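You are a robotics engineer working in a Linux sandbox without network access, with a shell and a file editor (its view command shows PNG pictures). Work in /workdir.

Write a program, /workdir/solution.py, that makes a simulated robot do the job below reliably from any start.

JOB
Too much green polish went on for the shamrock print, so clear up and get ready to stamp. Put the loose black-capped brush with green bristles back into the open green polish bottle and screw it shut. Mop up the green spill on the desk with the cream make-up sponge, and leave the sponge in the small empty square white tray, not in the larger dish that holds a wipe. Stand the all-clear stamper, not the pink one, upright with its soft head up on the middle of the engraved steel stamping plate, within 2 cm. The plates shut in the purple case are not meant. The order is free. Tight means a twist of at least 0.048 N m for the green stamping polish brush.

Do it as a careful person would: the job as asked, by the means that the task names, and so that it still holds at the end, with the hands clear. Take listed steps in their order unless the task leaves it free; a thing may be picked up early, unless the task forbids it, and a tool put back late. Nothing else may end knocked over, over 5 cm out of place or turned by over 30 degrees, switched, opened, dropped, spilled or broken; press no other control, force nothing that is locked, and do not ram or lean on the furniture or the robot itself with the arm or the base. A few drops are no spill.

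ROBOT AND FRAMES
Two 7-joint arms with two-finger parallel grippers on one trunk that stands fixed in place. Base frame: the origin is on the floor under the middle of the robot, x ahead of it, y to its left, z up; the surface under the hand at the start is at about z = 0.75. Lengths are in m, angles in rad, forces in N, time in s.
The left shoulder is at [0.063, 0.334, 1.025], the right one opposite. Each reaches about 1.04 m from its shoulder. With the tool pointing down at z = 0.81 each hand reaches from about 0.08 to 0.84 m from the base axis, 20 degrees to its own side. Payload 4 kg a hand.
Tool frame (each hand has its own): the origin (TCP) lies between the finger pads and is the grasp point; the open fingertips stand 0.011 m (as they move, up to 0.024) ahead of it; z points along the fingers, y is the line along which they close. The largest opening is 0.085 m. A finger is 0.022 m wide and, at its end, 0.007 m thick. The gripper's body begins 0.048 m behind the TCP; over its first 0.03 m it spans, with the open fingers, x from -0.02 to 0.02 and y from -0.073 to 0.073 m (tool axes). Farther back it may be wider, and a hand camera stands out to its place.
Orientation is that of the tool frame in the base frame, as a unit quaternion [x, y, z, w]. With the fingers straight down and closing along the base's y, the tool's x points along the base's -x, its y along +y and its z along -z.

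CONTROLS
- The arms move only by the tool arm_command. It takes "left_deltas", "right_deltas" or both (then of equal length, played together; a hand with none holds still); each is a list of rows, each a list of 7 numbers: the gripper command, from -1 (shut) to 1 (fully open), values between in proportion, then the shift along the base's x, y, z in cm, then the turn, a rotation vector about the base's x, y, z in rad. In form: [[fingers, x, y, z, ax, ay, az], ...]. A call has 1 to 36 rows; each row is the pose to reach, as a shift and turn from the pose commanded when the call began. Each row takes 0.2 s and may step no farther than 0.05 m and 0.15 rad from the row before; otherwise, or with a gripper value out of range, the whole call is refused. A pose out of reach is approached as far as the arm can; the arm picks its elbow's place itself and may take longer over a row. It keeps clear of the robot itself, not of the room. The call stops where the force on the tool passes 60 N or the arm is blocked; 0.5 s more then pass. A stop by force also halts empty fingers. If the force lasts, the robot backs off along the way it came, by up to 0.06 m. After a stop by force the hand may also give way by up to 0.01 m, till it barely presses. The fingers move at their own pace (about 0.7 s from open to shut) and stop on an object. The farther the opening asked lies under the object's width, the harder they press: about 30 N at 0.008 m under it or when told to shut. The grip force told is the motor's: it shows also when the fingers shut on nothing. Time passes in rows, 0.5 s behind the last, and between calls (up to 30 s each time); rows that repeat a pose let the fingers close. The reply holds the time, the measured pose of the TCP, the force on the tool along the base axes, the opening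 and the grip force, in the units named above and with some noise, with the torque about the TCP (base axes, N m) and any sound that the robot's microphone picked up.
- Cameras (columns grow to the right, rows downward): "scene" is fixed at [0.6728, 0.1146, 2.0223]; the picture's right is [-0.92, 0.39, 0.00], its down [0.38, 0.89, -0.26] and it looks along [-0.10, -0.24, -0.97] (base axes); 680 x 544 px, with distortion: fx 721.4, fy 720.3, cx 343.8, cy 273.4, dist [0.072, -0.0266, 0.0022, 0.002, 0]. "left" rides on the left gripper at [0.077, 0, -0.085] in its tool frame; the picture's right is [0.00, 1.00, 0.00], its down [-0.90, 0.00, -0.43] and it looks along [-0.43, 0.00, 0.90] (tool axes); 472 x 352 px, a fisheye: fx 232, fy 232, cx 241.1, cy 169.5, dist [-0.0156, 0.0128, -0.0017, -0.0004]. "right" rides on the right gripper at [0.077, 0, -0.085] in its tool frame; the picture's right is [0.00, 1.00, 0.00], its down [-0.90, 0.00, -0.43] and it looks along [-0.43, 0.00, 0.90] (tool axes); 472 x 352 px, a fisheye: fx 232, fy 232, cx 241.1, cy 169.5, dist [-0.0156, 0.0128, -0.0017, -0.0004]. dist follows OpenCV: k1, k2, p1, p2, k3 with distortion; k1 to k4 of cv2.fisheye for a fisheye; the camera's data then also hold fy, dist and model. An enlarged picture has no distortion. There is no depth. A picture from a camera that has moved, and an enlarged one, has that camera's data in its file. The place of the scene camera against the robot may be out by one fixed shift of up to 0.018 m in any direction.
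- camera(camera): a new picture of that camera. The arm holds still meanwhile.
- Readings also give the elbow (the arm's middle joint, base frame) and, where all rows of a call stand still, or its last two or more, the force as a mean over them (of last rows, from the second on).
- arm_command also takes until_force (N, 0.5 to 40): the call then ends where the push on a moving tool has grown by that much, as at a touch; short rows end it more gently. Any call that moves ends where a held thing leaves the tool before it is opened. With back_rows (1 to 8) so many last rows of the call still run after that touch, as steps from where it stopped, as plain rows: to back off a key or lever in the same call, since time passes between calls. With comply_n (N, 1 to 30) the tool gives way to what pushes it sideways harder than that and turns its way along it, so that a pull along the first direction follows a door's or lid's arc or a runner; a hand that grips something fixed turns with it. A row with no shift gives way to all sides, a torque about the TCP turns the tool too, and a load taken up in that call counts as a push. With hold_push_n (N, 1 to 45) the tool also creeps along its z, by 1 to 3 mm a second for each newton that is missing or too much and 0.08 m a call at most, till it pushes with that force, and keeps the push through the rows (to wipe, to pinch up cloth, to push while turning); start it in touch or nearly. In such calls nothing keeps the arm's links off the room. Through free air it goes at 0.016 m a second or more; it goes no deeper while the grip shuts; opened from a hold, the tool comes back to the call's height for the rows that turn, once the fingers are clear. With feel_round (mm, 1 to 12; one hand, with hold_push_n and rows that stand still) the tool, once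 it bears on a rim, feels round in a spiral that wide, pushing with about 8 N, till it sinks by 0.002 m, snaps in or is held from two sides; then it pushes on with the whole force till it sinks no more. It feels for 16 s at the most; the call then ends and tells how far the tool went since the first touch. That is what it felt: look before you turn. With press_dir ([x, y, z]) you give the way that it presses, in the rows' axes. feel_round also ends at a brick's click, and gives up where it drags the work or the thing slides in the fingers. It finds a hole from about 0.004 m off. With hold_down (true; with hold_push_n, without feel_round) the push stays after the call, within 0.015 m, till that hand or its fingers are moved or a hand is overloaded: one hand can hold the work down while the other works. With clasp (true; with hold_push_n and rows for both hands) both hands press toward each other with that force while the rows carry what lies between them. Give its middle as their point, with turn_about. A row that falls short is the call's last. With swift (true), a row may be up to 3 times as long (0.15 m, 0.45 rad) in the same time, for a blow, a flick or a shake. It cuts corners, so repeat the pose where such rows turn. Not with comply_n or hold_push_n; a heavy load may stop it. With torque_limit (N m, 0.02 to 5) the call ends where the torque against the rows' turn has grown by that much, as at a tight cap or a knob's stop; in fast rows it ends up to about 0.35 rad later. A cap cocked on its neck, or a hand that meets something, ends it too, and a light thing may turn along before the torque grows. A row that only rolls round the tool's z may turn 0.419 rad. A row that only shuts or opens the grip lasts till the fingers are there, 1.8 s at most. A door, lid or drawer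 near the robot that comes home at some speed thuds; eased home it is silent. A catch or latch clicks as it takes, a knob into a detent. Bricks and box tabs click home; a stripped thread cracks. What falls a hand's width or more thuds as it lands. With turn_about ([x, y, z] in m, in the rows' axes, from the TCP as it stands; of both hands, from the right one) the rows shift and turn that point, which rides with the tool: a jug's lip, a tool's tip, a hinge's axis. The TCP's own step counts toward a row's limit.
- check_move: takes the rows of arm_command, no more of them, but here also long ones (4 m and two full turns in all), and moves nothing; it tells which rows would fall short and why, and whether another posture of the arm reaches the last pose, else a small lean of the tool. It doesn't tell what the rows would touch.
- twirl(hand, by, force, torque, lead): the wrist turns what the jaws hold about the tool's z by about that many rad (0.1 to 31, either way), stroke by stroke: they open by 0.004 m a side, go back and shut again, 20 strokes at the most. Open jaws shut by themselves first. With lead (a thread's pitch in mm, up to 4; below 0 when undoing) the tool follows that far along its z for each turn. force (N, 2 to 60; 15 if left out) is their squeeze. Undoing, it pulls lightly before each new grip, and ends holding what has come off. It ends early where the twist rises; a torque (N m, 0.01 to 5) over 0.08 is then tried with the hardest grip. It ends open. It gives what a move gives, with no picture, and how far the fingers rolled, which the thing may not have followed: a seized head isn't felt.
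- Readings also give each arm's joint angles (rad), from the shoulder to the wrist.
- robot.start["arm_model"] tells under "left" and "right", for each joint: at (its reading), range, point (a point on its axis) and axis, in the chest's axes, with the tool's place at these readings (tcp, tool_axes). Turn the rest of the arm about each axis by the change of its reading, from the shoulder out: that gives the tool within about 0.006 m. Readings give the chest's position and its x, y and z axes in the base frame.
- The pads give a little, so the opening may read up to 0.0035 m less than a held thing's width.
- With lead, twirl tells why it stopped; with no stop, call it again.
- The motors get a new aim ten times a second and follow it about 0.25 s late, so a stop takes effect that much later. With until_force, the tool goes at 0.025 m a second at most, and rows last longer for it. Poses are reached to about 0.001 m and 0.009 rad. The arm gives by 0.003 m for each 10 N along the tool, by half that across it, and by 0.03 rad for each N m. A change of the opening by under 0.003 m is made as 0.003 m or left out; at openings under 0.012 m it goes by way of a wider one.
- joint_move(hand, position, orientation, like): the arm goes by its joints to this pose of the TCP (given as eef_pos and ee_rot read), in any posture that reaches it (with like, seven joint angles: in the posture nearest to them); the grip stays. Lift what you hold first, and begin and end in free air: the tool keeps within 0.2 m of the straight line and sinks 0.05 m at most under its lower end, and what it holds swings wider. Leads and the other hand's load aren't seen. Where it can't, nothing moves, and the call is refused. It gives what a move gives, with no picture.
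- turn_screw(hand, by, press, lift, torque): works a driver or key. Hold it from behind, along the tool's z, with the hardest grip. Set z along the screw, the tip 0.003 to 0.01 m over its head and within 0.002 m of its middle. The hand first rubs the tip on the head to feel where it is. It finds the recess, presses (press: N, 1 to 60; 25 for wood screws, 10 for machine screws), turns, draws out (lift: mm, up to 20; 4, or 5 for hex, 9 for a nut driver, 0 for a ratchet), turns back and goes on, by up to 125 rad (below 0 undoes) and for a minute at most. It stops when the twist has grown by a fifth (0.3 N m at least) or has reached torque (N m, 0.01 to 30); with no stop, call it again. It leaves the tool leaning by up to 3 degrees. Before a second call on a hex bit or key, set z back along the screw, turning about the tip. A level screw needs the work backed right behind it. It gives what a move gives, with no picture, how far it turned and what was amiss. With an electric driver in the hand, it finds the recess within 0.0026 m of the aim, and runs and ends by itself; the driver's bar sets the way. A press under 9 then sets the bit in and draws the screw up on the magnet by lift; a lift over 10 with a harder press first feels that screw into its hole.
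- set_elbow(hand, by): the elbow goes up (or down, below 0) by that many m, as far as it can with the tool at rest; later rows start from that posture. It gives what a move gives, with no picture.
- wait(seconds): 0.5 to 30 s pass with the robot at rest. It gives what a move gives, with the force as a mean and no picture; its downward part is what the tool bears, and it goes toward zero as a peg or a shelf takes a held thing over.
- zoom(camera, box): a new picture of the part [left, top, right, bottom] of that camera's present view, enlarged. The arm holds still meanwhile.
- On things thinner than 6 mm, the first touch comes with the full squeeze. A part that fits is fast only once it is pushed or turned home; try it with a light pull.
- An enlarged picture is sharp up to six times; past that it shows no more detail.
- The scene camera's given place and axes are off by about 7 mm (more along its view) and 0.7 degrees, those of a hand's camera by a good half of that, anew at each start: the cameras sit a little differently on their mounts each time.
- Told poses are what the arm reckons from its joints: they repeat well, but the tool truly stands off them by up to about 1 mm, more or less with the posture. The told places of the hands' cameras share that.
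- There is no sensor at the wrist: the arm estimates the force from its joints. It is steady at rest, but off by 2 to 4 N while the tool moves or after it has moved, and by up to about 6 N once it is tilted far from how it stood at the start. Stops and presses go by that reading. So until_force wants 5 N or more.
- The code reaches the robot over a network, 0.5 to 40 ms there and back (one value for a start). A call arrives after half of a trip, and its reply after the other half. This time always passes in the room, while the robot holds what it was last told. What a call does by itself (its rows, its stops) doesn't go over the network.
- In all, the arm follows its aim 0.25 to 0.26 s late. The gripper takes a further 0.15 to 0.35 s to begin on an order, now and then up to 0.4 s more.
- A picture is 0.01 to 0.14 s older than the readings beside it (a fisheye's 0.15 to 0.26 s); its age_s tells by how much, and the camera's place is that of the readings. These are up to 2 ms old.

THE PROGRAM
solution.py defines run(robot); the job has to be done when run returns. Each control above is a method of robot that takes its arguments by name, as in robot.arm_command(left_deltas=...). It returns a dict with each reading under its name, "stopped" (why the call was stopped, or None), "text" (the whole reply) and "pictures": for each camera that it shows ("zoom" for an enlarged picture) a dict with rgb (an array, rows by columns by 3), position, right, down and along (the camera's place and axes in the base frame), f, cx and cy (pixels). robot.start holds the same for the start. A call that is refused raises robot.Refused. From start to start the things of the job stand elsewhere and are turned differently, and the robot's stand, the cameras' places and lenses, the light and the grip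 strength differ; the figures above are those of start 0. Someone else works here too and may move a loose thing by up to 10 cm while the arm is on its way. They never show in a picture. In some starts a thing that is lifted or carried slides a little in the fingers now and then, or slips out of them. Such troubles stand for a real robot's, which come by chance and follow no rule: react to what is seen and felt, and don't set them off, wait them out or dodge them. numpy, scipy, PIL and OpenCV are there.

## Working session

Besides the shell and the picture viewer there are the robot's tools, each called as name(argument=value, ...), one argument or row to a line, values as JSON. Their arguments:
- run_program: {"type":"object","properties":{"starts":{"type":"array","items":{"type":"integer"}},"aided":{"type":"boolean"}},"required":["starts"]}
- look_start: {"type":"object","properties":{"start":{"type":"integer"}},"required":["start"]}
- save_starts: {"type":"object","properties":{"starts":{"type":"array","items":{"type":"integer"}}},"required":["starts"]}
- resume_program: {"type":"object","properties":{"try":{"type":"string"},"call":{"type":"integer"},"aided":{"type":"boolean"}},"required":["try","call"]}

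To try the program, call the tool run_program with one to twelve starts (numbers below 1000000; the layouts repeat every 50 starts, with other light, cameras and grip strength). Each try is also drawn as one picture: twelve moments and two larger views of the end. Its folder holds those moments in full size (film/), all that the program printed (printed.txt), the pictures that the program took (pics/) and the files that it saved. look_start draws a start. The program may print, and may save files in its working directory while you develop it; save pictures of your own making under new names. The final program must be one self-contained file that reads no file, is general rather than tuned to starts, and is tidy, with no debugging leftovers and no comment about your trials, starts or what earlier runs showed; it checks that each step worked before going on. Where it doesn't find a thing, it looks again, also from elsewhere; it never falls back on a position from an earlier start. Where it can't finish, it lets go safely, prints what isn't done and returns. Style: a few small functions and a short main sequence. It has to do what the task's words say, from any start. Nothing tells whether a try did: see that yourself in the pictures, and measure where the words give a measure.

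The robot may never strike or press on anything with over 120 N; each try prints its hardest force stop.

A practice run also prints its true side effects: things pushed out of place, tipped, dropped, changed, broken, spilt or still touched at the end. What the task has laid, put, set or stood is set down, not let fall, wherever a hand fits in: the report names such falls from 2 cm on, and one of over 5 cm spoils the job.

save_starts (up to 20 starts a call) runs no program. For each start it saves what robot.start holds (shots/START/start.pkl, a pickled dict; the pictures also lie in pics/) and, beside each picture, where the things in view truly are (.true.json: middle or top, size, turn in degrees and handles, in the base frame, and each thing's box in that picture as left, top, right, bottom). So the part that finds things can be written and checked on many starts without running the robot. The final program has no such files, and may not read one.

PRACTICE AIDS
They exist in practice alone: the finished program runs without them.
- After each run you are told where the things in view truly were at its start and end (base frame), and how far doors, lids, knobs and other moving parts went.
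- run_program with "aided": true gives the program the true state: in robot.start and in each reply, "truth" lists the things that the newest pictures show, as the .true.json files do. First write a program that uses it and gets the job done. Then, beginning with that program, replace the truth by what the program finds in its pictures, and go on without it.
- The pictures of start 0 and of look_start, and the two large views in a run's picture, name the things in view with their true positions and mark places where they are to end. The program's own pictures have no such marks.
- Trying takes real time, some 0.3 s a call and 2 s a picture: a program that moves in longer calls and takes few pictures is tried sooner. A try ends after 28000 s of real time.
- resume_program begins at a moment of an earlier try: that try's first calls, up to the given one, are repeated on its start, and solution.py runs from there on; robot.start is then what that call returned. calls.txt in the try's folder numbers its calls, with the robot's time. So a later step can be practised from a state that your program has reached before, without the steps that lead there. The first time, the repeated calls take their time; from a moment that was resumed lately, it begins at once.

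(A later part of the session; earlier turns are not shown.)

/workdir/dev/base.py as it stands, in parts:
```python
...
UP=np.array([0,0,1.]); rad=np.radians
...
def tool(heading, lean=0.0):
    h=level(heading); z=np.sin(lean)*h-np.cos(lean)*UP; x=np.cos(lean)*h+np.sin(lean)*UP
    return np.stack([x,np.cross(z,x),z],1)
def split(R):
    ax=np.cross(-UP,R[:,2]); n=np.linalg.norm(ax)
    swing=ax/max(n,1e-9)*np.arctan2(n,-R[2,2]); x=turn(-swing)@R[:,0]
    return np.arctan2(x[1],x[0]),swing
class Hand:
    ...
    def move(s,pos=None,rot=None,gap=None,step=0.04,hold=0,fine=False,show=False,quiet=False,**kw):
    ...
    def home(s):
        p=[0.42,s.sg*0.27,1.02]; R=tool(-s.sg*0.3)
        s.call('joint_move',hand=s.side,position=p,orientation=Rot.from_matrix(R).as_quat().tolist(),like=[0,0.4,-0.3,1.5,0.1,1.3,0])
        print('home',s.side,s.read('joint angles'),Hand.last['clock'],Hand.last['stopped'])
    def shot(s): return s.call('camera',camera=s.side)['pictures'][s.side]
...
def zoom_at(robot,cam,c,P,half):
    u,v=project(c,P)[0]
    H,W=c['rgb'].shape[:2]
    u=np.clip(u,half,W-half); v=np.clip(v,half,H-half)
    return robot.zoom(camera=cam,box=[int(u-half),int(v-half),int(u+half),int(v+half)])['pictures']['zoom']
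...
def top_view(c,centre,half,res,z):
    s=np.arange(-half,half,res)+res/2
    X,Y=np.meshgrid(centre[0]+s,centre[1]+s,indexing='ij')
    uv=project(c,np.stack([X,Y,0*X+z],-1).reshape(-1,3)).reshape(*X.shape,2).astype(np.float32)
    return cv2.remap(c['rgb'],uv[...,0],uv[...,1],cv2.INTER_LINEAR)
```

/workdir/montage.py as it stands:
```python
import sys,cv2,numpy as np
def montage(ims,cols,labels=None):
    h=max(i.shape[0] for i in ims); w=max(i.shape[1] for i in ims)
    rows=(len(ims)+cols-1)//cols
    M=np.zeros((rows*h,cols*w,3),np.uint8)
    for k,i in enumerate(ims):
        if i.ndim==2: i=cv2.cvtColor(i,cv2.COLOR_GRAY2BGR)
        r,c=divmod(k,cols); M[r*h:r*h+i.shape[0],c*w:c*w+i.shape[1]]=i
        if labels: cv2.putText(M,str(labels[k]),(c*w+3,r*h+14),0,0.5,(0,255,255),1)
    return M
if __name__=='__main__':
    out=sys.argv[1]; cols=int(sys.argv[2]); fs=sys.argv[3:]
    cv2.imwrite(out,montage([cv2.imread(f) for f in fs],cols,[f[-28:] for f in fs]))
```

View /workdir/view/m1.png

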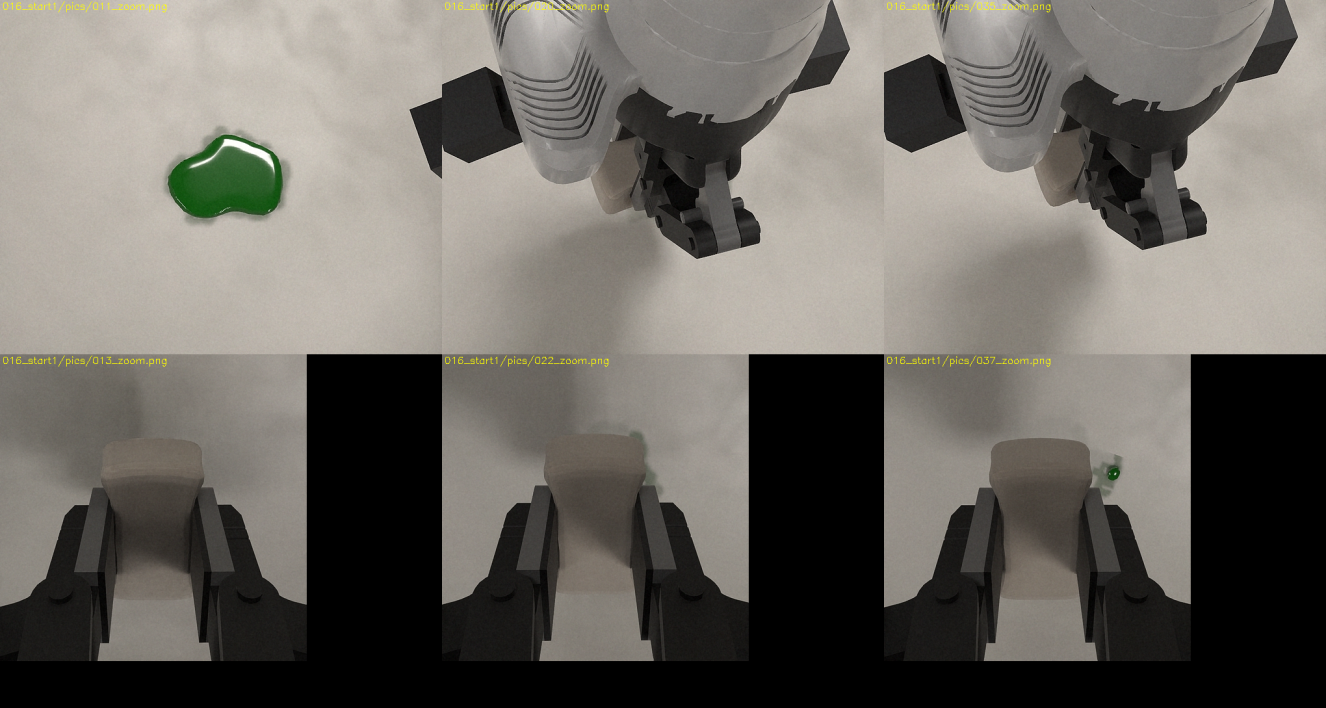

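```bash
cd /workdir; cat > dev/e10.py <<'E'
def run(robot):
    L,R=Hand(robot,'left'),Hand(robot,'right')
    Hand.last=robot.wait(seconds=0.5); R.gap=0.020
    spill=np.array([0.5214,0.0337,0.75]); T=tool(split(R.rot)[0]); n=[0]
    def look():
        R.move(spill+UP*0.08-T[:,0]*0.085,T,quiet=True)
        z=zoom_at(robot,'right',R.shot(),spill,80); v=top_view(z,spill,0.06,0.0003,0.75)
        cv2.imwrite(f'view/mop{n[0]}.png',v[:,:,::-1]); n[0]+=1
        v=v.astype(float); m=(v[...,1]-np.maximum(v[...,0],v[...,2]))>5
        print(m.sum(),np.argwhere(m).mean(0)*0.0003-0.06 if m.any() else None)
        return np.r_[np.argwhere(m).mean(0)*0.0003-0.06+spill[:2],0.75] if m.any() else spill
    p=look()
    R.move(p+UP*0.05,T,quiet=True); R.move(p+UP*0.029,T,step=0.007,hold=8,quiet=True); R.move(p+UP*0.05,T,quiet=True)
    p=look()
    R.move(p+UP*0.05,T,quiet=True); R.move(p+UP*0.029,T,step=0.007,quiet=True)
    for dx in [0.015,-0.015,0.015,0]: R.move(p+T[:,0]*dx+UP*0.029,T,step=0.005,quiet=True)
    R.move(p+UP*0.05,T,quiet=True); look()
E
cat dev/base.py dev/e10.py > solution.py
```

```text
(no output)
```

resume_program(
  try="runs/016_start1",
  call=30,
)

```text
start 1: the program ran to its end; ended at 65 s after 20 calls; force stops 0; side effects: sponge is still touched; picture: runs/017_start1/film.png
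truly, at the start (base frame, m): stamping polish bottle middle [0.687, -0.229, 0.768], turned 2.0 degrees; make-up sponge middle [0.51, 0.19, 0.761]; bead tray middle [0.463, -0.366, 0.755], turned 77.0 degrees; nail stamper middle [0.678, -0.059, 0.777], turned -160.0 degrees; spring stamping plate middle [0.768, -0.067, 0.753], turned -128.0 degrees; emery board middle [0.688, -0.46, 0.752], turned 0.0 degrees; thirty second key middle [0.685, -0.535, 0.829], slid to -0.0 (shut 0.0, open 0.002); green stamping polish brush middle [0.761, -0.075, 0.762], turned 116.0 degrees; flowered table mat middle [0.755, -0.05, 0.751], turned -90.0 degrees; small glass cup middle [0.82, -0.325, 0.765], turned -90.0 degrees
truly, at the end (base frame, m): stamping polish bottle middle [0.687, -0.229, 0.768], turned 2.0 degrees; make-up sponge middle [0.493, 0.114, 0.809]; bead tray middle [0.463, -0.366, 0.755], turned 77.0 degrees; nail stamper middle [0.678, -0.059, 0.777], turned -160.0 degrees; spring stamping plate middle [0.768, -0.067, 0.753], turned -128.0 degrees; wipe dish middle [0.74, 0.235, 0.754], turned -86.0 degrees; lint-free wipe middle [0.745, 0.232, 0.755], its own corners [[0.709, 0.261, 0.755], [0.719, 0.202, 0.755], [0.78, 0.204, 0.755], [0.77, 0.263, 0.755]], 100% lying open; flowered table mat middle [0.755, -0.05, 0.751], turned -90.0 degrees; scraper card middle [0.805, 0.098, 0.752], turned -12.0 degrees; green stamping polish brush middle [0.761, -0.075, 0.762], turned 116.0 degrees; small hand towel middle [0.713, 0.388, 0.753], its own corners [[0.613, 0.491, 0.753], [0.607, 0.294, 0.753], [0.806, 0.288, 0.753], [0.812, 0.485, 0.753]], 100% lying open; remover pump lid middle [0.857, 0.24, 0.849], turned to 0.1 degrees (shut 0.0, open 150.0); remover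 pump bottle middle [0.861, 0.24, 0.8], turned -90.0 degrees
truly, parts that move: thirty second key slides from 0 (shut) to 2 (open) mm: -0 at the start, -0 to -0 on the way, -0 at the end; remover pump lid turns from 0 (shut) to 150 (open) degrees: 0.1 at the start, 0.1 to 0.1 on the way, 0.1 at the end; plate case lid turns from 0 (shut) to 110 (open) degrees: -0 at the start, -0 to -0 on the way, -0 at the end
644 [-0.0359  0.0073]
87 [-0.0291  0.0322]
0 None
```

```bash
cd /workdir; R=$(ls -d runs/* | tail -1); ls $R view; python3 montage.py view/m1.png 3 $(ls $R/pics/*zoom*.png | tail -3)
```

```text
runs/017_start1:
calls.txt
film
film.png
pics
printed.txt
solution.py

view:
m1.png
m2.png
```

View /workdir/view/m1.png

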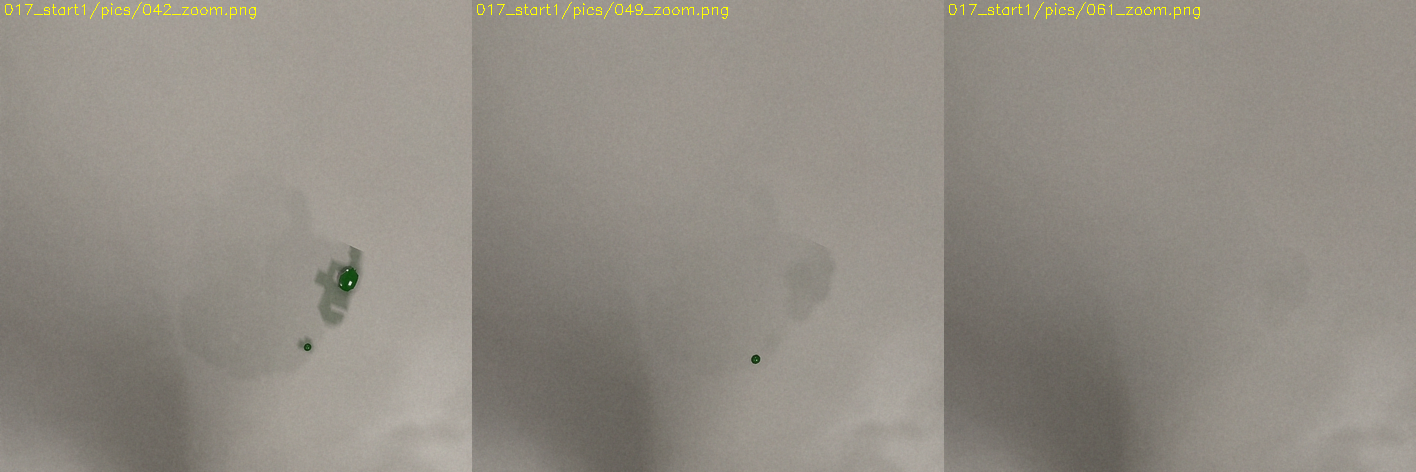

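```bash
cd /workdir; cat > dev/e11.py <<'E'
import json
def reach(h,p,R): return np.linalg.norm(p-0.3095*R[:,2]-[0.063,h.sg*0.334,1.025])
def run(robot):
    L,R=Hand(robot,'left'),Hand(robot,'right')
    rng=np.random.default_rng(int(robot.start['left_eef_pos'][0]*1e4))
    T={}
    def note(r):
        for t in r['truth']:
            if t['name']=='stamping polish bottle' and t['centre'][2]>0.77: continue
            if t['name']=='nail stamper' and t['centre'][2]<0.776: continue
            T[t['name']]=t
    note(robot.start)
    L.home(); R.home()
    D={'survey':{'left':[],'right':[]},'close':{}}
    def park(h): h.move([0.36,h.sg*0.40,1.05],tool(-h.sg*0.3),quiet=True)
    park(R)
    for h in (L,R):
        y=0.04 if h is L else -0.26
        for p,a,l in [((0.39,y),0,0),((0.56,y),0,0),((0.72,y),0,18),((0.62,-0.1+h.sg*0.04),-h.sg*100,0),((0.60,-0.1+h.sg*0.06),h.sg*90,0)]:
            h.move([*p,0.95],tool(rad(a),rad(l)),hold=1,quiet=True)
            D['survey'][h.side].append(h.shot()); note(Hand.last)
        h.move(h.pos+UP*0.05,quiet=True); park(h)
    D['scene']=robot.camera(camera='scene')['pictures']['scene']
    for name in ['stamping polish bottle','green stamping polish brush','nail stamper','bead tray','make-up sponge']:
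        c=np.array(T[name]['centre']); out=np.arctan2(c[1]+0.334,c[0]-0.063)
        a=rad(52) if 'brush' in name else out+rng.uniform(-0.5,0.5)
        p=c+[*rng.uniform(-0.008,0.008,2),0.09]
        for l in range(0,60,3):
            if reach(R,p,tool(a,rad(l)))<0.72: break
        R.move(p,tool(a,rad(l)),gap=0.055,hold=1,quiet=True)
        f=R.shot(); z=zoom_at(robot,'right',f,c,90 if name in('bead tray','green stamping polish brush') else 65)
        D['close'][name]=dict(full=f,zoom=z,lean=l,heading=a)
    D['truth']=T; D['end']=Hand.last['truth']
    pickle.dump(D,open('data.pkl','wb'))
E
cat dev/base.py dev/e11.py > solution.py
```

```text
(no output)
```

run_program(
  starts=[4,5,6,7,8,9,10,11,12,13,14,15],
  aided=true,
)

```text
start 4: the program ran to its end; ended at 71 s after 45 calls; force stops 0; side effects: none; picture: runs/018_start4/film.png
truly, at the start (base frame, m): stamping polish bottle middle [0.614, -0.013, 0.768], turned 13.0 degrees; make-up sponge middle [0.46, 0.14, 0.761]; bead tray middle [0.323, -0.07, 0.755], turned 101.0 degrees; nail stamper middle [0.586, -0.109, 0.777], turned -10.0 degrees; spring stamping plate middle [0.718, -0.117, 0.753], turned -128.0 degrees; green stamping polish brush middle [0.711, -0.125, 0.762], turned 116.0 degrees; flowered table mat middle [0.705, -0.1, 0.751], turned -90.0 degrees; small glass cup middle [0.77, -0.375, 0.765], turned -90.0 degrees; wipe dish middle [0.69, 0.185, 0.754], turned -86.0 degrees; lint-free wipe middle [0.695, 0.182, 0.755], its own corners [[0.659, 0.211, 0.755], [0.669, 0.152, 0.755], [0.73, 0.154, 0.755], [0.72, 0.213, 0.755]], 100% lying open; emery board middle [0.638, -0.51, 0.752], turned 0.0 degrees; thirty second key middle [0.635, -0.585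, 0.829], slid to -0.0 (shut 0.0, open 0.002); small hand towel middle [0.663, 0.338, 0.753], its own corners [[0.563, 0.441, 0.753], [0.557, 0.244, 0.753], [0.756, 0.238, 0.753], [0.762, 0.435, 0.753]], 100% lying open; remover pump lid middle [0.807, 0.19, 0.849], turned to 0.1 degrees (shut 0.0, open 150.0)
truly, at the end (base frame, m): stamping polish bottle middle [0.614, -0.013, 0.768], turned 13.0 degrees; make-up sponge middle [0.46, 0.14, 0.761]; bead tray middle [0.323, -0.07, 0.755], turned 101.0 degrees; nail stamper middle [0.586, -0.109, 0.777], turned -10.0 degrees; spring stamping plate middle [0.718, -0.117, 0.753], turned -128.0 degrees; wipe dish middle [0.69, 0.185, 0.754], turned -86.0 degrees; lint-free wipe middle [0.695, 0.182, 0.755], its own corners [[0.659, 0.211, 0.755], [0.669, 0.152, 0.755], [0.73, 0.154, 0.755], [0.72, 0.213, 0.755]], 100% lying open; small hand towel middle [0.663, 0.338, 0.753], its own corners [[0.563, 0.441, 0.753], [0.557, 0.244, 0.753], [0.756, 0.238, 0.753], [0.762, 0.435, 0.753]], 100% lying open; scraper card middle [0.755, 0.048, 0.752], turned -12.0 degrees; remover pump lid middle [0.807, 0.19, 0.849], turned to 0.1 degrees (shut 0.0, open 150.0); flowered table mat middle [0.705, -0.1, 0.751], turned -90.0 degrees; remover pump bottle middle [0.811, 0.19, 0.8], turned -90.0 degrees; green stamping polish brush middle [0.711, -0.125, 0.762], turned 116.0 degrees; lint roller middle [0.872, 0.23, 0.776], turned -90.0 degrees; plate case lid middle [0.7, 0.52, 0.782], turned to -0.0 degrees (shut 0.0, open 110.0)
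truly, parts that move: thirty second key slides from 0 (shut) to 2 (open) mm: -0 at the start, -0 to -0 on the way, -0 at the end; remover pump lid turns from 0 (shut) to 150 (open) degrees: 0.1 at the start, 0.1 to 0.1 on the way, 0.1 at the end; plate case lid turns from 0 (shut) to 110 (open) degrees: -0 at the start, -0 to -0 on the way, -0 at the end; sixty second key slides from 0 (shut) to 2 (open) mm: -0 at the start, -0 to -0 on the way, -0 at the end; polish mixer switch slides from 0 (shut) to 9 (open) mm: 0 at the start, 0 to 0 on the way, 0 at the end; polish mixer cup slides from 0 (shut) to 3 (open) mm: -0 at the start, -0 to -0 on the way, -0 at the end
home left [-0.183, 0.195, -0.412, 1.747, 0.08, 1.218, 0.047] 8.2 None
home right [-0.239, 0.202, -0.485, 1.745, 0.101, 1.222, 0.031] 16.0 None

start 5: the program ran to its end; ended at 73 s after 45 calls; force stops 0; side effects: none; picture: runs/018_start5/film.png
truly, at the start (base frame, m): stamping polish bottle middle [0.769, -0.28, 0.768], turned -164.0 degrees; make-up sponge middle [0.46, 0.09, 0.761]; bead tray middle [0.331, -0.244, 0.755], turned 48.0 degrees; nail stamper middle [0.819, -0.086, 0.777], turned -122.0 degrees; spring stamping plate middle [0.718, -0.167, 0.753], turned -128.0 degrees; thirty second key middle [0.635, -0.635, 0.829], slid to -0.0 (shut 0.0, open 0.002); emery board middle [0.638, -0.56, 0.752], turned 0.0 degrees; small glass cup middle [0.77, -0.425, 0.765], turned -90.0 degrees; green stamping polish brush middle [0.711, -0.175, 0.762], turned 115.0 degrees; nail curing lamp middle [0.66, -0.68, 0.789], turned -90.0 degrees; flowered table mat middle [0.705, -0.15, 0.751], turned -90.0 degrees; wipe dish middle [0.69, 0.135, 0.754], turned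 -86.0 degrees; lint-free wipe middle [0.695, 0.132, 0.755], its own corners [[0.659, 0.161, 0.755], [0.669, 0.102, 0.755], [0.73, 0.104, 0.755], [0.72, 0.163, 0.755]], 100% lying open; sixty second key middle [0.635, -0.725, 0.829], slid to -0.0 (shut 0.0, open 0.002); clean-up brush middle [0.816, -0.459, 0.754], turned -86.0 degrees; remover pump lid middle [0.807, 0.14, 0.849], turned to 0.1 degrees (shut 0.0, open 150.0)
truly, at the end (base frame, m): stamping polish bottle middle [0.769, -0.28, 0.768], turned -164.0 degrees; make-up sponge middle [0.46, 0.09, 0.761]; bead tray middle [0.331, -0.244, 0.755], turned 48.0 degrees; nail stamper middle [0.819, -0.086, 0.777], turned -122.0 degrees; spring stamping plate middle [0.718, -0.167, 0.753], turned -128.0 degrees; wipe dish middle [0.69, 0.135, 0.754], turned -86.0 degrees; lint-free wipe middle [0.695, 0.132, 0.755], its own corners [[0.659, 0.161, 0.755], [0.669, 0.102, 0.755], [0.73, 0.104, 0.755], [0.72, 0.163, 0.755]], 100% lying open; small hand towel middle [0.662, 0.288, 0.753], its own corners [[0.563, 0.392, 0.753], [0.557, 0.194, 0.753], [0.756, 0.188, 0.753], [0.762, 0.385, 0.753]], 100% lying open; scraper card middle [0.755, -0.002, 0.752], turned -12.0 degrees; remover pump lid middle [0.807, 0.14, 0.849], turned to 0.1 degrees (shut 0.0, open 150.0); flowered table mat middle [0.705, -0.15, 0.751], turned -90.0 degrees; remover pump bottle middle [0.811, 0.14, 0.8], turned -90.0 degrees; green stamping polish brush middle [0.711, -0.175, 0.762], turned 115.0 degrees; lint roller middle [0.872, 0.18, 0.776], turned -90.0 degrees; plate case lid middle [0.7, 0.47, 0.782], turned to -0.0 degrees (shut 0.0, open 110.0)
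truly, parts that move: thirty second key slides from 0 (shut) to 2 (open) mm: -0 at the start, -0 to -0 on the way, -0 at the end; sixty second key slides from 0 (shut) to 2 (open) mm: -0 at the start, -0 to -0 on the way, -0 at the end; remover pump lid turns from 0 (shut) to 150 (open) degrees: 0.1 at the start, 0.1 to 0.1 on the way, 0.1 at the end; plate case lid turns from 0 (shut) to 110 (open) degrees: -0 at the start, -0 to -0 on the way, -0 at the end; polish mixer switch slides from 0 (shut) to 9 (open) mm: 0 at the start, 0 to 0 on the way, 0 at the end; polish mixer cup slides from 0 (shut) to 3 (open) mm: -0 at the start, -0 to -0 on the way, -0 at the end
home left [-0.211, 0.195, -0.45, 1.749, 0.093, 1.215, 0.038] 7.7 None
home right [-0.213, 0.201, -0.452, 1.745, 0.093, 1.22, 0.035] 16.2 None

start 6: the program ran to its end; ended at 74 s after 45 calls; force stops 0; side effects: none; picture: runs/018_start6/film.png
truly, at the start (base frame, m): stamping polish bottle middle [0.781, -0.147, 0.768], turned 49.0 degrees; make-up sponge middle [0.46, 0.14, 0.761]; bead tray middle [0.327, -0.3, 0.755], turned 31.0 degrees; nail stamper middle [0.668, -0.25, 0.777], turned -156.0 degrees; spring stamping plate middle [0.718, -0.117, 0.753], turned -128.0 degrees; thirty second key middle [0.635, -0.585, 0.829], slid to -0.0 (shut 0.0, open 0.002); wipe dish middle [0.69, 0.185, 0.754], turned -86.0 degrees; lint-free wipe middle [0.695, 0.182, 0.755], its own corners [[0.659, 0.211, 0.755], [0.669, 0.152, 0.755], [0.73, 0.154, 0.755], [0.72, 0.213, 0.755]], 100% lying open; emery board middle [0.638, -0.51, 0.752], turned 0.0 degrees; remover pump lid middle [0.807, 0.19, 0.849], turned to 0.1 degrees (shut 0.0, open 150.0); small hand towel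 middle [0.663, 0.338, 0.753], its own corners [[0.563, 0.441, 0.753], [0.557, 0.244, 0.753], [0.756, 0.238, 0.753], [0.762, 0.435, 0.753]], 100% lying open; nail curing lamp middle [0.66, -0.63, 0.789], turned -90.0 degrees; scraper card middle [0.755, 0.048, 0.752], turned -12.0 degrees; small glass cup middle [0.77, -0.375, 0.765], turned -90.0 degrees; remover pump bottle middle [0.811, 0.19, 0.8], turned -90.0 degrees; sixty second key middle [0.635, -0.675, 0.829], slid to -0.0 (shut 0.0, open 0.002)
truly, at the end (base frame, m): stamping polish bottle middle [0.781, -0.147, 0.768], turned 49.0 degrees; make-up sponge middle [0.46, 0.14, 0.761]; bead tray middle [0.327, -0.3, 0.755], turned 31.0 degrees; nail stamper middle [0.668, -0.25, 0.777], turned -156.0 degrees; spring stamping plate middle [0.718, -0.117, 0.753], turned -128.0 degrees; wipe dish middle [0.69, 0.185, 0.754], turned -86.0 degrees; lint-free wipe middle [0.695, 0.182, 0.755], its own corners [[0.659, 0.211, 0.755], [0.669, 0.152, 0.755], [0.73, 0.154, 0.755], [0.72, 0.213, 0.755]], 100% lying open; small hand towel middle [0.663, 0.338, 0.753], its own corners [[0.563, 0.441, 0.753], [0.557, 0.244, 0.753], [0.756, 0.238, 0.753], [0.762, 0.435, 0.753]], 100% lying open; scraper card middle [0.755, 0.048, 0.752], turned -12.0 degrees; remover pump lid middle [0.807, 0.19, 0.849], turned to 0.1 degrees (shut 0.0, open 150.0); flowered table mat middle [0.705, -0.1, 0.751], turned -90.0 degrees; remover pump bottle middle [0.811, 0.19, 0.8], turned -90.0 degrees; green stamping polish brush middle [0.711, -0.125, 0.762], turned 116.0 degrees; lint roller middle [0.872, 0.23, 0.776], turned -90.0 degrees; plate case lid middle [0.7, 0.52, 0.782], turned to -0.0 degrees (shut 0.0, open 110.0)
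truly, parts that move: thirty second key slides from 0 (shut) to 2 (open) mm: -0 at the start, -0 to -0 on the way, -0 at the end; remover pump lid turns from 0 (shut) to 150 (open) degrees: 0.1 at the start, 0.1 to 0.1 on the way, 0.1 at the end; sixty second key slides from 0 (shut) to 2 (open) mm: -0 at the start, -0 to -0 on the way, -0 at the end; polish mixer switch slides from 0 (shut) to 9 (open) mm: 0 at the start, 0 to 0 on the way, 0 at the end; plate case lid turns from 0 (shut) to 110 (open) degrees: -0 at the start, -0 to -0 on the way, -0 at the end; polish mixer cup slides from 0 (shut) to 3 (open) mm: -0 at the start, -0 to -0 on the way, -0 at the end
home left [-0.173, 0.195, -0.407, 1.747, 0.086, 1.218, 0.044] 7.8 None
home right [-0.197, 0.195, -0.429, 1.749, 0.086, 1.215, 0.042] 16.1 None

start 7: the program ran to its end; ended at 73 s after 45 calls; force stops 0; side effects: none; picture: runs/018_start7/film.png
truly, at the start (base frame, m): stamping polish bottle middle [0.59, -0.204, 0.768], turned -61.0 degrees; make-up sponge middle [0.46, 0.19, 0.761]; bead tray middle [0.36, -0.387, 0.755], turned -168.0 degrees; nail stamper middle [0.618, -0.142, 0.777], turned -91.0 degrees; spring stamping plate middle [0.718, -0.067, 0.753], turned -128.0 degrees; emery board middle [0.638, -0.46, 0.752], turned 0.0 degrees; thirty second key middle [0.635, -0.535, 0.829], slid to -0.0 (shut 0.0, open 0.002); small glass cup middle [0.77, -0.325, 0.765], turned -90.0 degrees; green stamping polish brush middle [0.711, -0.075, 0.762], turned 116.0 degrees; flowered table mat middle [0.705, -0.05, 0.751], turned -90.0 degrees; wipe dish middle [0.69, 0.235, 0.754], turned -86.0 degrees; lint-free wipe middle [0.695, 0.232, 0.755], its own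 corners [[0.659, 0.261, 0.755], [0.669, 0.202, 0.755], [0.73, 0.204, 0.755], [0.72, 0.263, 0.755]], 100% lying open; clean-up brush middle [0.815, -0.359, 0.754], turned -86.0 degrees; nail curing lamp middle [0.66, -0.58, 0.789], turned -90.0 degrees; scraper card middle [0.755, 0.098, 0.752], turned -12.0 degrees; sixty second key middle [0.635, -0.625, 0.829], slid to -0.0 (shut 0.0, open 0.002)
truly, at the end (base frame, m): stamping polish bottle middle [0.59, -0.204, 0.768], turned -61.0 degrees; make-up sponge middle [0.46, 0.19, 0.761]; bead tray middle [0.36, -0.387, 0.755], turned -168.0 degrees; nail stamper middle [0.618, -0.142, 0.777], turned -91.0 degrees; spring stamping plate middle [0.718, -0.067, 0.753], turned -128.0 degrees; wipe dish middle [0.69, 0.235, 0.754], turned -86.0 degrees; lint-free wipe middle [0.695, 0.232, 0.755], its own corners [[0.659, 0.261, 0.755], [0.669, 0.202, 0.755], [0.73, 0.204, 0.755], [0.72, 0.263, 0.755]], 100% lying open; small hand towel middle [0.663, 0.388, 0.753], its own corners [[0.563, 0.491, 0.753], [0.557, 0.294, 0.753], [0.756, 0.288, 0.753], [0.762, 0.485, 0.753]], 100% lying open; scraper card middle [0.755, 0.098, 0.752], turned -12.0 degrees; remover pump lid middle [0.807, 0.24, 0.849], turned to 0.1 degrees (shut 0.0, open 150.0); remover pump bottle middle [0.811, 0.24, 0.8], turned -90.0 degrees; flowered table mat middle [0.705, -0.05, 0.751], turned -90.0 degrees; green stamping polish brush middle [0.711, -0.075, 0.762], turned 116.0 degrees; lint roller middle [0.872, 0.28, 0.776], turned -90.0 degrees; plate case lid middle [0.7, 0.57, 0.782], turned to -0.0 degrees (shut 0.0, open 110.0); love stamping plate middle [0.698, 0.568, 0.758], turned -89.0 degrees
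truly, parts that move: thirty second key slides from 0 (shut) to 2 (open) mm: -0 at the start, -0 to -0 on the way, -0 at the end; sixty second key slides from 0 (shut) to 2 (open) mm: -0 at the start, -0 to -0 on the way, -0 at the end; remover pump lid turns from 0 (shut) to 150 (open) degrees: 0.1 at the start, 0.1 to 0.1 on the way, 0.1 at the end; polish mixer switch slides from 0 (shut) to 9 (open) mm: 0 at the start, 0 to 0 on the way, 0 at the end; polish mixer cup slides from 0 (shut) to 3 (open) mm: -0 at the start, -0 to -0 on the way, -0 at the end; plate case lid turns from 0 (shut) to 110 (open) degrees: -0 at the start, -0 to -0 on the way, -0 at the end
home left [-0.22, 0.199, -0.456, 1.747, 0.089, 1.218, 0.042] 7.8 None
home right [-0.223, 0.195, -0.464, 1.751, 0.094, 1.213, 0.035] 15.3 None

start 8: the program ran to its end; ended at 75 s after 45 calls; force stops 0; side effects: none; picture: runs/018_start8/film.png
truly, at the start (base frame, m): stamping polish bottle middle [0.849, -0.304, 0.768], turned 163.0 degrees; make-up sponge middle [0.51, 0.14, 0.761]; bead tray middle [0.411, -0.149, 0.755], turned 121.0 degrees; nail stamper middle [0.755, -0.008, 0.777], turned 157.0 degrees; spring stamping plate middle [0.768, -0.117, 0.753], turned -128.0 degrees; wipe dish middle [0.74, 0.185, 0.754], turned -86.0 degrees; lint-free wipe middle [0.745, 0.182, 0.755], its own corners [[0.709, 0.211, 0.755], [0.719, 0.152, 0.755], [0.78, 0.154, 0.755], [0.77, 0.213, 0.755]], 100% lying open; small hand towel middle [0.712, 0.338, 0.753], its own corners [[0.613, 0.442, 0.753], [0.607, 0.244, 0.753], [0.806, 0.238, 0.753], [0.812, 0.435, 0.753]], 100% lying open; remover pump lid middle [0.857, 0.19, 0.849], turned to 0.1 degrees (shut 0.0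, open 150.0); emery board middle [0.688, -0.51, 0.752], turned 0.0 degrees; thirty second key middle [0.685, -0.585, 0.829], slid to -0.0 (shut 0.0, open 0.002); scraper card middle [0.805, 0.048, 0.752], turned -12.0 degrees; remover pump bottle middle [0.861, 0.19, 0.8], turned -90.0 degrees; green stamping polish brush middle [0.761, -0.125, 0.762], turned 115.0 degrees; small glass cup middle [0.82, -0.375, 0.765], turned -90.0 degrees; flowered table mat middle [0.755, -0.1, 0.751], turned -90.0 degrees
truly, at the end (base frame, m): stamping polish bottle middle [0.849, -0.304, 0.768], turned 163.0 degrees; make-up sponge middle [0.51, 0.14, 0.761]; bead tray middle [0.411, -0.149, 0.755], turned 121.0 degrees; nail stamper middle [0.755, -0.008, 0.777], turned 157.0 degrees; spring stamping plate middle [0.768, -0.117, 0.753], turned -128.0 degrees; wipe dish middle [0.74, 0.185, 0.754], turned -86.0 degrees; lint-free wipe middle [0.745, 0.182, 0.755], its own corners [[0.709, 0.211, 0.755], [0.719, 0.152, 0.755], [0.78, 0.154, 0.755], [0.77, 0.213, 0.755]], 100% lying open; small hand towel middle [0.712, 0.338, 0.753], its own corners [[0.613, 0.442, 0.753], [0.607, 0.244, 0.753], [0.806, 0.238, 0.753], [0.812, 0.435, 0.753]], 100% lying open; scraper card middle [0.805, 0.048, 0.752], turned -12.0 degrees; remover pump lid middle [0.857, 0.19, 0.849], turned to 0.1 degrees (shut 0.0, open 150.0); flowered table mat middle [0.755, -0.1, 0.751], turned -90.0 degrees; remover pump bottle middle [0.861, 0.19, 0.8], turned -90.0 degrees; green stamping polish brush middle [0.761, -0.125, 0.762], turned 115.0 degrees; lint roller middle [0.922, 0.23, 0.776], turned -90.0 degrees
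truly, parts that move: remover pump lid turns from 0 (shut) to 150 (open) degrees: 0.1 at the start, 0.1 to 0.1 on the way, 0.1 at the end; thirty second key slides from 0 (shut) to 2 (open) mm: -0 at the start, -0 to -0 on the way, -0 at the end; polish mixer switch slides from 0 (shut) to 9 (open) mm: 0 at the start, 0 to 0 on the way, 0 at the end; polish mixer cup slides from 0 (shut) to 3 (open) mm: -0 at the start, -0 to -0 on the way, -0 at the end
home left [-0.175, 0.19, -0.403, 1.752, 0.08, 1.213, 0.049] 8.2 None
home right [-0.225, 0.195, -0.459, 1.749, 0.087, 1.215, 0.042] 16.4 None

start 9: the program ran to its end; ended at 72 s after 45 calls; force stops 0; side effects: none; picture: runs/018_start9/film.png
truly, at the start (base frame, m): stamping polish bottle middle [0.576, -0.049, 0.768], turned 72.0 degrees; make-up sponge middle [0.46, 0.19, 0.761]; bead tray middle [0.516, -0.279, 0.755], turned -9.0 degrees; nail stamper middle [0.726, -0.163, 0.777], turned 99.0 degrees; spring stamping plate middle [0.718, -0.067, 0.753], turned -128.0 degrees; thirty second key middle [0.635, -0.535, 0.829], slid to -0.0 (shut 0.0, open 0.002); emery board middle [0.638, -0.46, 0.752], turned 0.0 degrees; wipe dish middle [0.69, 0.235, 0.754], turned -86.0 degrees; lint-free wipe middle [0.695, 0.232, 0.755], its own corners [[0.659, 0.261, 0.755], [0.669, 0.202, 0.755], [0.73, 0.204, 0.755], [0.72, 0.263, 0.755]], 100% lying open; small glass cup middle [0.77, -0.325, 0.765], turned -90.0 degrees; remover pump lid middle [0.807, 0.24, 0.849], turned to 0.1 degrees (shut 0.0, open 150.0); nail curing lamp middle [0.66, -0.58, 0.789], turned -90.0 degrees; scraper card middle [0.755, 0.098, 0.752], turned -12.0 degrees; sixty second key middle [0.635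, -0.625, 0.829], slid to -0.0 (shut 0.0, open 0.002); clean-up brush middle [0.816, -0.359, 0.754], turned -86.0 degrees; remover pump bottle middle [0.811, 0.24, 0.8], turned -90.0 degrees
truly, at the end (base frame, m): stamping polish bottle middle [0.576, -0.049, 0.768], turned 72.0 degrees; make-up sponge middle [0.46, 0.19, 0.761]; bead tray middle [0.516, -0.279, 0.755], turned -9.0 degrees; nail stamper middle [0.726, -0.163, 0.777], turned 99.0 degrees; spring stamping plate middle [0.718, -0.067, 0.753], turned -128.0 degrees; wipe dish middle [0.69, 0.235, 0.754], turned -86.0 degrees; lint-free wipe middle [0.695, 0.232, 0.755], its own corners [[0.659, 0.261, 0.755], [0.669, 0.202, 0.755], [0.73, 0.204, 0.755], [0.72, 0.263, 0.755]], 100% lying open; small hand towel middle [0.662, 0.388, 0.753], its own corners [[0.563, 0.492, 0.753], [0.557, 0.294, 0.753], [0.756, 0.288, 0.753], [0.762, 0.485, 0.753]], 100% lying open; scraper card middle [0.755, 0.098, 0.752], turned -12.0 degrees; remover pump lid middle [0.807, 0.24, 0.849], turned to 0.1 degrees (shut 0.0, open 150.0); flowered table mat middle [0.705, -0.05, 0.751], turned -90.0 degrees; remover pump bottle middle [0.811, 0.24, 0.8], turned -90.0 degrees; green stamping polish brush middle [0.711, -0.075, 0.762], turned 116.0 degrees; lint roller middle [0.872, 0.28, 0.776], turned -90.0 degrees
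truly, parts that move: thirty second key slides from 0 (shut) to 2 (open) mm: -0 at the start, -0 to -0 on the way, -0 at the end; remover pump lid turns from 0 (shut) to 150 (open) degrees: 0.1 at the start, 0.1 to 0.1 on the way, 0.1 at the end; sixty second key slides from 0 (shut) to 2 (open) mm: -0 at the start, -0 to -0 on the way, -0 at the end; polish mixer switch slides from 0 (shut) to 9 (open) mm: 0 at the start, 0 to 0 on the way, 0 at the end; polish mixer cup slides from 0 (shut) to 3 (open) mm: -0 at the start, -0 to -0 on the way, -0 at the end
home left [-0.183, 0.194, -0.417, 1.751, 0.086, 1.213, 0.044] 7.8 None
home right [-0.243, 0.201, -0.489, 1.747, 0.101, 1.216, 0.03] 15.8 None

start 10: the program ran to its end; ended at 73 s after 45 calls; force stops 0; side effects: none; picture: runs/018_start10/film.png
truly, at the start (base frame, m): stamping polish bottle middle [0.643, -0.002, 0.768], turned 99.0 degrees; make-up sponge middle [0.46, 0.19, 0.761]; bead tray middle [0.355, -0.276, 0.755], turned -157.0 degrees; nail stamper middle [0.782, -0.189, 0.777], turned -120.0 degrees; spring stamping plate middle [0.718, -0.067, 0.753], turned -128.0 degrees; lint-free wipe middle [0.695, 0.232, 0.755], its own corners [[0.659, 0.261, 0.755], [0.669, 0.202, 0.755], [0.73, 0.204, 0.755], [0.72, 0.263, 0.755]], 100% lying open; wipe dish middle [0.69, 0.235, 0.754], turned -86.0 degrees; remover pump lid middle [0.807, 0.24, 0.849], turned to 0.1 degrees (shut 0.0, open 150.0); scraper card middle [0.755, 0.098, 0.752], turned -12.0 degrees; flowered table mat middle [0.705, -0.05, 0.751], turned -90.0 degrees; green stamping polish brush middle [0.711, -0.075, 0.762], turned 116.0 degrees; remover pump bottle middle [0.811, 0.24, 0.8], turned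 -90.0 degrees; thirty second key middle [0.635, -0.535, 0.829], slid to -0.0 (shut 0.0, open 0.002); small hand towel middle [0.663, 0.388, 0.753], its own corners [[0.563, 0.491, 0.753], [0.557, 0.294, 0.753], [0.756, 0.288, 0.753], [0.762, 0.485, 0.753]], 100% lying open; emery board middle [0.638, -0.46, 0.752], turned 0.0 degrees; small glass cup middle [0.77, -0.325, 0.765], turned -90.0 degrees
truly, at the end (base frame, m): stamping polish bottle middle [0.643, -0.002, 0.768], turned 99.0 degrees; make-up sponge middle [0.46, 0.19, 0.761]; bead tray middle [0.355, -0.276, 0.755], turned -157.0 degrees; nail stamper middle [0.782, -0.189, 0.777], turned -120.0 degrees; spring stamping plate middle [0.718, -0.067, 0.753], turned -128.0 degrees; wipe dish middle [0.69, 0.235, 0.754], turned -86.0 degrees; lint-free wipe middle [0.695, 0.232, 0.755], its own corners [[0.659, 0.261, 0.755], [0.669, 0.202, 0.755], [0.73, 0.204, 0.755], [0.72, 0.263, 0.755]], 100% lying open; small hand towel middle [0.663, 0.388, 0.753], its own corners [[0.563, 0.491, 0.753], [0.557, 0.294, 0.753], [0.756, 0.288, 0.753], [0.762, 0.485, 0.753]], 100% lying open; scraper card middle [0.755, 0.098, 0.752], turned -12.0 degrees; remover pump lid middle [0.807, 0.24, 0.849], turned to 0.1 degrees (shut 0.0, open 150.0); flowered table mat middle [0.705, -0.05, 0.751], turned -90.0 degrees; remover pump bottle middle [0.811, 0.24, 0.8], turned -90.0 degrees; green stamping polish brush middle [0.711, -0.075, 0.762], turned 116.0 degrees; lint roller middle [0.872, 0.28, 0.776], turned -90.0 degrees
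truly, parts that move: remover pump lid turns from 0 (shut) to 150 (open) degrees: 0.1 at the start, 0.1 to 0.1 on the way, 0.1 at the end; thirty second key slides from 0 (shut) to 2 (open) mm: -0 at the start, -0 to -0 on the way, -0 at the end; sixty second key slides from 0 (shut) to 2 (open) mm: -0 at the start, -0 to -0 on the way, -0 at the end; polish mixer cup slides from 0 (shut) to 3 (open) mm: -0 at the start, -0 to -0 on the way, -0 at the end; polish mixer switch slides from 0 (shut) to 9 (open) mm: 0 at the start, 0 to 0 on the way, 0 at the end
home left [-0.176, 0.194, -0.405, 1.749, 0.079, 1.216, 0.051] 7.8 None
home right [-0.223, 0.201, -0.463, 1.744, 0.093, 1.222, 0.038] 15.3 None

start 11: the program ran to its end; ended at 71 s after 45 calls; force stops 0; side effects: none; picture: runs/018_start11/film.png
truly, at the start (base frame, m): stamping polish bottle middle [0.628, 0.004, 0.768], turned 143.0 degrees; make-up sponge middle [0.41, 0.14, 0.761]; bead tray middle [0.329, -0.234, 0.755], turned -65.0 degrees; nail stamper middle [0.778, -0.216, 0.777], turned 159.0 degrees; spring stamping plate middle [0.668, -0.117, 0.753], turned -128.0 degrees; wipe dish middle [0.64, 0.185, 0.754], turned -86.0 degrees; lint-free wipe middle [0.645, 0.182, 0.755], its own corners [[0.609, 0.211, 0.755], [0.619, 0.152, 0.755], [0.68, 0.154, 0.755], [0.67, 0.213, 0.755]], 100% lying open; remover pump lid middle [0.757, 0.19, 0.849], turned to 0.1 degrees (shut 0.0, open 150.0); small hand towel middle [0.613, 0.338, 0.753], its own corners [[0.513, 0.441, 0.753], [0.507, 0.244, 0.753], [0.706, 0.238, 0.753], [0.712, 0.435, 0.753]], 100% lying open; green stamping polish brush middle [0.661, -0.125, 0.762], turned 115.0 degrees; scraper card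 middle [0.705, 0.048, 0.752], turned -12.0 degrees; flowered table mat middle [0.655, -0.1, 0.751], turned -90.0 degrees; remover pump bottle middle [0.761, 0.19, 0.8], turned -90.0 degrees; small glass cup middle [0.72, -0.375, 0.765], turned -90.0 degrees; thirty second key middle [0.585, -0.585, 0.829], slid to -0.0 (shut 0.0, open 0.002); emery board middle [0.588, -0.51, 0.752], turned 0.0 degrees
truly, at the end (base frame, m): stamping polish bottle middle [0.628, 0.004, 0.768], turned 143.0 degrees; make-up sponge middle [0.41, 0.14, 0.761]; bead tray middle [0.329, -0.234, 0.755], turned -65.0 degrees; nail stamper middle [0.778, -0.216, 0.777], turned 159.0 degrees; spring stamping plate middle [0.668, -0.117, 0.753], turned -128.0 degrees; wipe dish middle [0.64, 0.185, 0.754], turned -86.0 degrees; lint-free wipe middle [0.645, 0.182, 0.755], its own corners [[0.609, 0.211, 0.755], [0.619, 0.152, 0.755], [0.68, 0.154, 0.755], [0.67, 0.213, 0.755]], 100% lying open; small hand towel middle [0.613, 0.338, 0.753], its own corners [[0.513, 0.441, 0.753], [0.507, 0.244, 0.753], [0.706, 0.238, 0.753], [0.712, 0.435, 0.753]], 100% lying open; scraper card middle [0.705, 0.048, 0.752], turned -12.0 degrees; remover pump lid middle [0.757, 0.19, 0.849], turned to 0.1 degrees (shut 0.0, open 150.0); remover pump bottle middle [0.761, 0.19, 0.8], turned -90.0 degrees; flowered table mat middle [0.655, -0.1, 0.751], turned -90.0 degrees; green stamping polish brush middle [0.661, -0.125, 0.762], turned 115.0 degrees; plate case lid middle [0.65, 0.52, 0.782], turned to -0.0 degrees (shut 0.0, open 110.0); lint roller middle [0.822, 0.23, 0.776], turned -90.0 degrees; love stamping plate middle [0.648, 0.518, 0.758], turned -89.0 degrees
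truly, parts that move: remover pump lid turns from 0 (shut) to 150 (open) degrees: 0.1 at the start, 0.1 to 0.1 on the way, 0.1 at the end; thirty second key slides from 0 (shut) to 2 (open) mm: -0 at the start, -0 to -0 on the way, -0 at the end; plate case lid turns from 0 (shut) to 110 (open) degrees: -0 at the start, -0 to -0 on the way, -0 at the end; sixty second key slides from 0 (shut) to 2 (open) mm: -0 at the start, -0 to -0 on the way, -0 at the end; polish mixer switch slides from 0 (shut) to 9 (open) mm: 0 at the start, 0 to 0 on the way, 0 at the end; polish mixer cup slides from 0 (shut) to 3 (open) mm: -0 at the start, -0 to -0 on the way, -0 at the end
home left [-0.183, 0.195, -0.414, 1.747, 0.082, 1.218, 0.052] 7.5 None
home right [-0.215, 0.197, -0.456, 1.749, 0.096, 1.218, 0.035] 15.1 None

start 12: the program ran to its end; ended at 70 s after 45 calls; force stops 0; side effects: none; picture: runs/018_start12/film.png
truly, at the start (base frame, m): stamping polish bottle middle [0.543, -0.201, 0.768], turned -59.0 degrees; make-up sponge middle [0.41, 0.14, 0.761]; bead tray middle [0.351, -0.207, 0.755], turned -62.0 degrees; nail stamper middle [0.631, 0.013, 0.777], turned 126.0 degrees; spring stamping plate middle [0.668, -0.117, 0.753], turned -128.0 degrees; wipe dish middle [0.64, 0.185, 0.754], turned -86.0 degrees; lint-free wipe middle [0.645, 0.182, 0.755], its own corners [[0.609, 0.211, 0.755], [0.619, 0.152, 0.755], [0.68, 0.154, 0.755], [0.67, 0.213, 0.755]], 100% lying open; remover pump lid middle [0.757, 0.19, 0.849], turned to 0.1 degrees (shut 0.0, open 150.0); thirty second key middle [0.585, -0.585, 0.829], slid to -0.0 (shut 0.0, open 0.002); green stamping polish brush middle [0.661, -0.125, 0.762], turned 116.0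 degrees; emery board middle [0.588, -0.51, 0.752], turned 0.0 degrees; small glass cup middle [0.72, -0.375, 0.765], turned -90.0 degrees; flowered table mat middle [0.655, -0.1, 0.751], turned -90.0 degrees; scraper card middle [0.705, 0.048, 0.752], turned -12.0 degrees; small hand towel middle [0.613, 0.338, 0.753], its own corners [[0.513, 0.441, 0.753], [0.507, 0.244, 0.753], [0.706, 0.238, 0.753], [0.712, 0.435, 0.753]], 100% lying open; remover pump bottle middle [0.761, 0.19, 0.8], turned -90.0 degrees
truly, at the end (base frame, m): stamping polish bottle middle [0.543, -0.201, 0.768], turned -59.0 degrees; make-up sponge middle [0.41, 0.14, 0.761]; bead tray middle [0.351, -0.207, 0.755], turned -62.0 degrees; nail stamper middle [0.631, 0.013, 0.777], turned 126.0 degrees; spring stamping plate middle [0.668, -0.117, 0.753], turned -128.0 degrees; wipe dish middle [0.64, 0.185, 0.754], turned -86.0 degrees; lint-free wipe middle [0.645, 0.182, 0.755], its own corners [[0.609, 0.211, 0.755], [0.619, 0.152, 0.755], [0.68, 0.154, 0.755], [0.67, 0.213, 0.755]], 100% lying open; small hand towel middle [0.613, 0.338, 0.753], its own corners [[0.513, 0.441, 0.753], [0.507, 0.244, 0.753], [0.706, 0.238, 0.753], [0.712, 0.435, 0.753]], 100% lying open; scraper card middle [0.705, 0.048, 0.752], turned -12.0 degrees; flowered table mat middle [0.655, -0.1, 0.751], turned -90.0 degrees; remover pump lid middle [0.757, 0.19, 0.849], turned to 0.1 degrees (shut 0.0, open 150.0); remover pump bottle middle [0.761, 0.19, 0.8], turned -90.0 degrees; green stamping polish brush middle [0.661, -0.125, 0.762], turned 116.0 degrees; plate case lid middle [0.65, 0.52, 0.782], turned to -0.0 degrees (shut 0.0, open 110.0); love stamping plate middle [0.648, 0.518, 0.758], turned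 -89.0 degrees; plate case middle [0.648, 0.52, 0.765], turned -90.0 degrees
truly, parts that move: remover pump lid turns from 0 (shut) to 150 (open) degrees: 0.1 at the start, 0.1 to 0.1 on the way, 0.1 at the end; thirty second key slides from 0 (shut) to 2 (open) mm: -0 at the start, -0 to -0 on the way, -0 at the end; plate case lid turns from 0 (shut) to 110 (open) degrees: -0 at the start, -0 to -0 on the way, -0 at the end; sixty second key slides from 0 (shut) to 2 (open) mm: -0 at the start, -0 to -0 on the way, -0 at the end; polish mixer cup slides from 0 (shut) to 3 (open) mm: -0 at the start, -0 to -0 on the way, -0 at the end; polish mixer switch slides from 0 (shut) to 9 (open) mm: 0 at the start, 0 to 0 on the way, 0 at the end
home left [-0.204, 0.197, -0.438, 1.749, 0.086, 1.216, 0.042] 7.5 None
home right [-0.227, 0.201, -0.464, 1.747, 0.094, 1.22, 0.035] 15.2 None

start 13: the program ran to its end; ended at 71 s after 45 calls; force stops 0; side effects: none; picture: runs/018_start13/film.png
truly, at the start (base frame, m): stamping polish bottle middle [0.676, 0.037, 0.768], turned 115.0 degrees; make-up sponge middle [0.46, 0.14, 0.761]; bead tray middle [0.519, -0.202, 0.755], turned 108.0 degrees; nail stamper middle [0.747, -0.271, 0.777], turned 127.0 degrees; spring stamping plate middle [0.718, -0.117, 0.753], turned -128.0 degrees; thirty second key middle [0.635, -0.585, 0.829], slid to -0.0 (shut 0.0, open 0.002); emery board middle [0.638, -0.51, 0.752], turned 0.0 degrees; small glass cup middle [0.77, -0.375, 0.765], turned -90.0 degrees; nail curing lamp middle [0.66, -0.63, 0.789], turned -90.0 degrees; sixty second key middle [0.635, -0.675, 0.829], slid to -0.0 (shut 0.0, open 0.002); clean-up brush middle [0.815, -0.409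, 0.754], turned -86.0 degrees; polish mixer switch middle [0.864, -0.426, 0.794], slid to 0.0 (shut 0.0, open 0.009); green stamping polish brush middle [0.711, -0.125, 0.762], turned 116.0 degrees; flowered table mat middle [0.705, -0.1, 0.751], turned -90.0 degrees; wipe dish middle [0.69, 0.185, 0.754], turned -86.0 degrees; lint-free wipe middle [0.695, 0.182, 0.755], its own corners [[0.659, 0.211, 0.755], [0.669, 0.152, 0.755], [0.73, 0.154, 0.755], [0.72, 0.213, 0.755]], 100% lying open
truly, at the end (base frame, m): stamping polish bottle middle [0.676, 0.037, 0.768], turned 115.0 degrees; make-up sponge middle [0.46, 0.14, 0.761]; bead tray middle [0.519, -0.202, 0.755], turned 108.0 degrees; nail stamper middle [0.747, -0.271, 0.777], turned 127.0 degrees; spring stamping plate middle [0.718, -0.117, 0.753], turned -128.0 degrees; wipe dish middle [0.69, 0.185, 0.754], turned -86.0 degrees; lint-free wipe middle [0.695, 0.182, 0.755], its own corners [[0.659, 0.211, 0.755], [0.669, 0.152, 0.755], [0.73, 0.154, 0.755], [0.72, 0.213, 0.755]], 100% lying open; small hand towel middle [0.663, 0.338, 0.753], its own corners [[0.563, 0.441, 0.753], [0.557, 0.244, 0.753], [0.756, 0.238, 0.753], [0.762, 0.435, 0.753]], 100% lying open; scraper card middle [0.755, 0.048, 0.752], turned -12.0 degrees; remover pump lid middle [0.807, 0.19, 0.849], turned to 0.1 degrees (shut 0.0, open 150.0); remover pump bottle middle [0.811, 0.19, 0.8], turned -90.0 degrees; flowered table mat middle [0.705, -0.1, 0.751], turned -90.0 degrees; green stamping polish brush middle [0.711, -0.125, 0.762], turned 116.0 degrees; lint roller middle [0.872, 0.23, 0.776], turned -90.0 degrees
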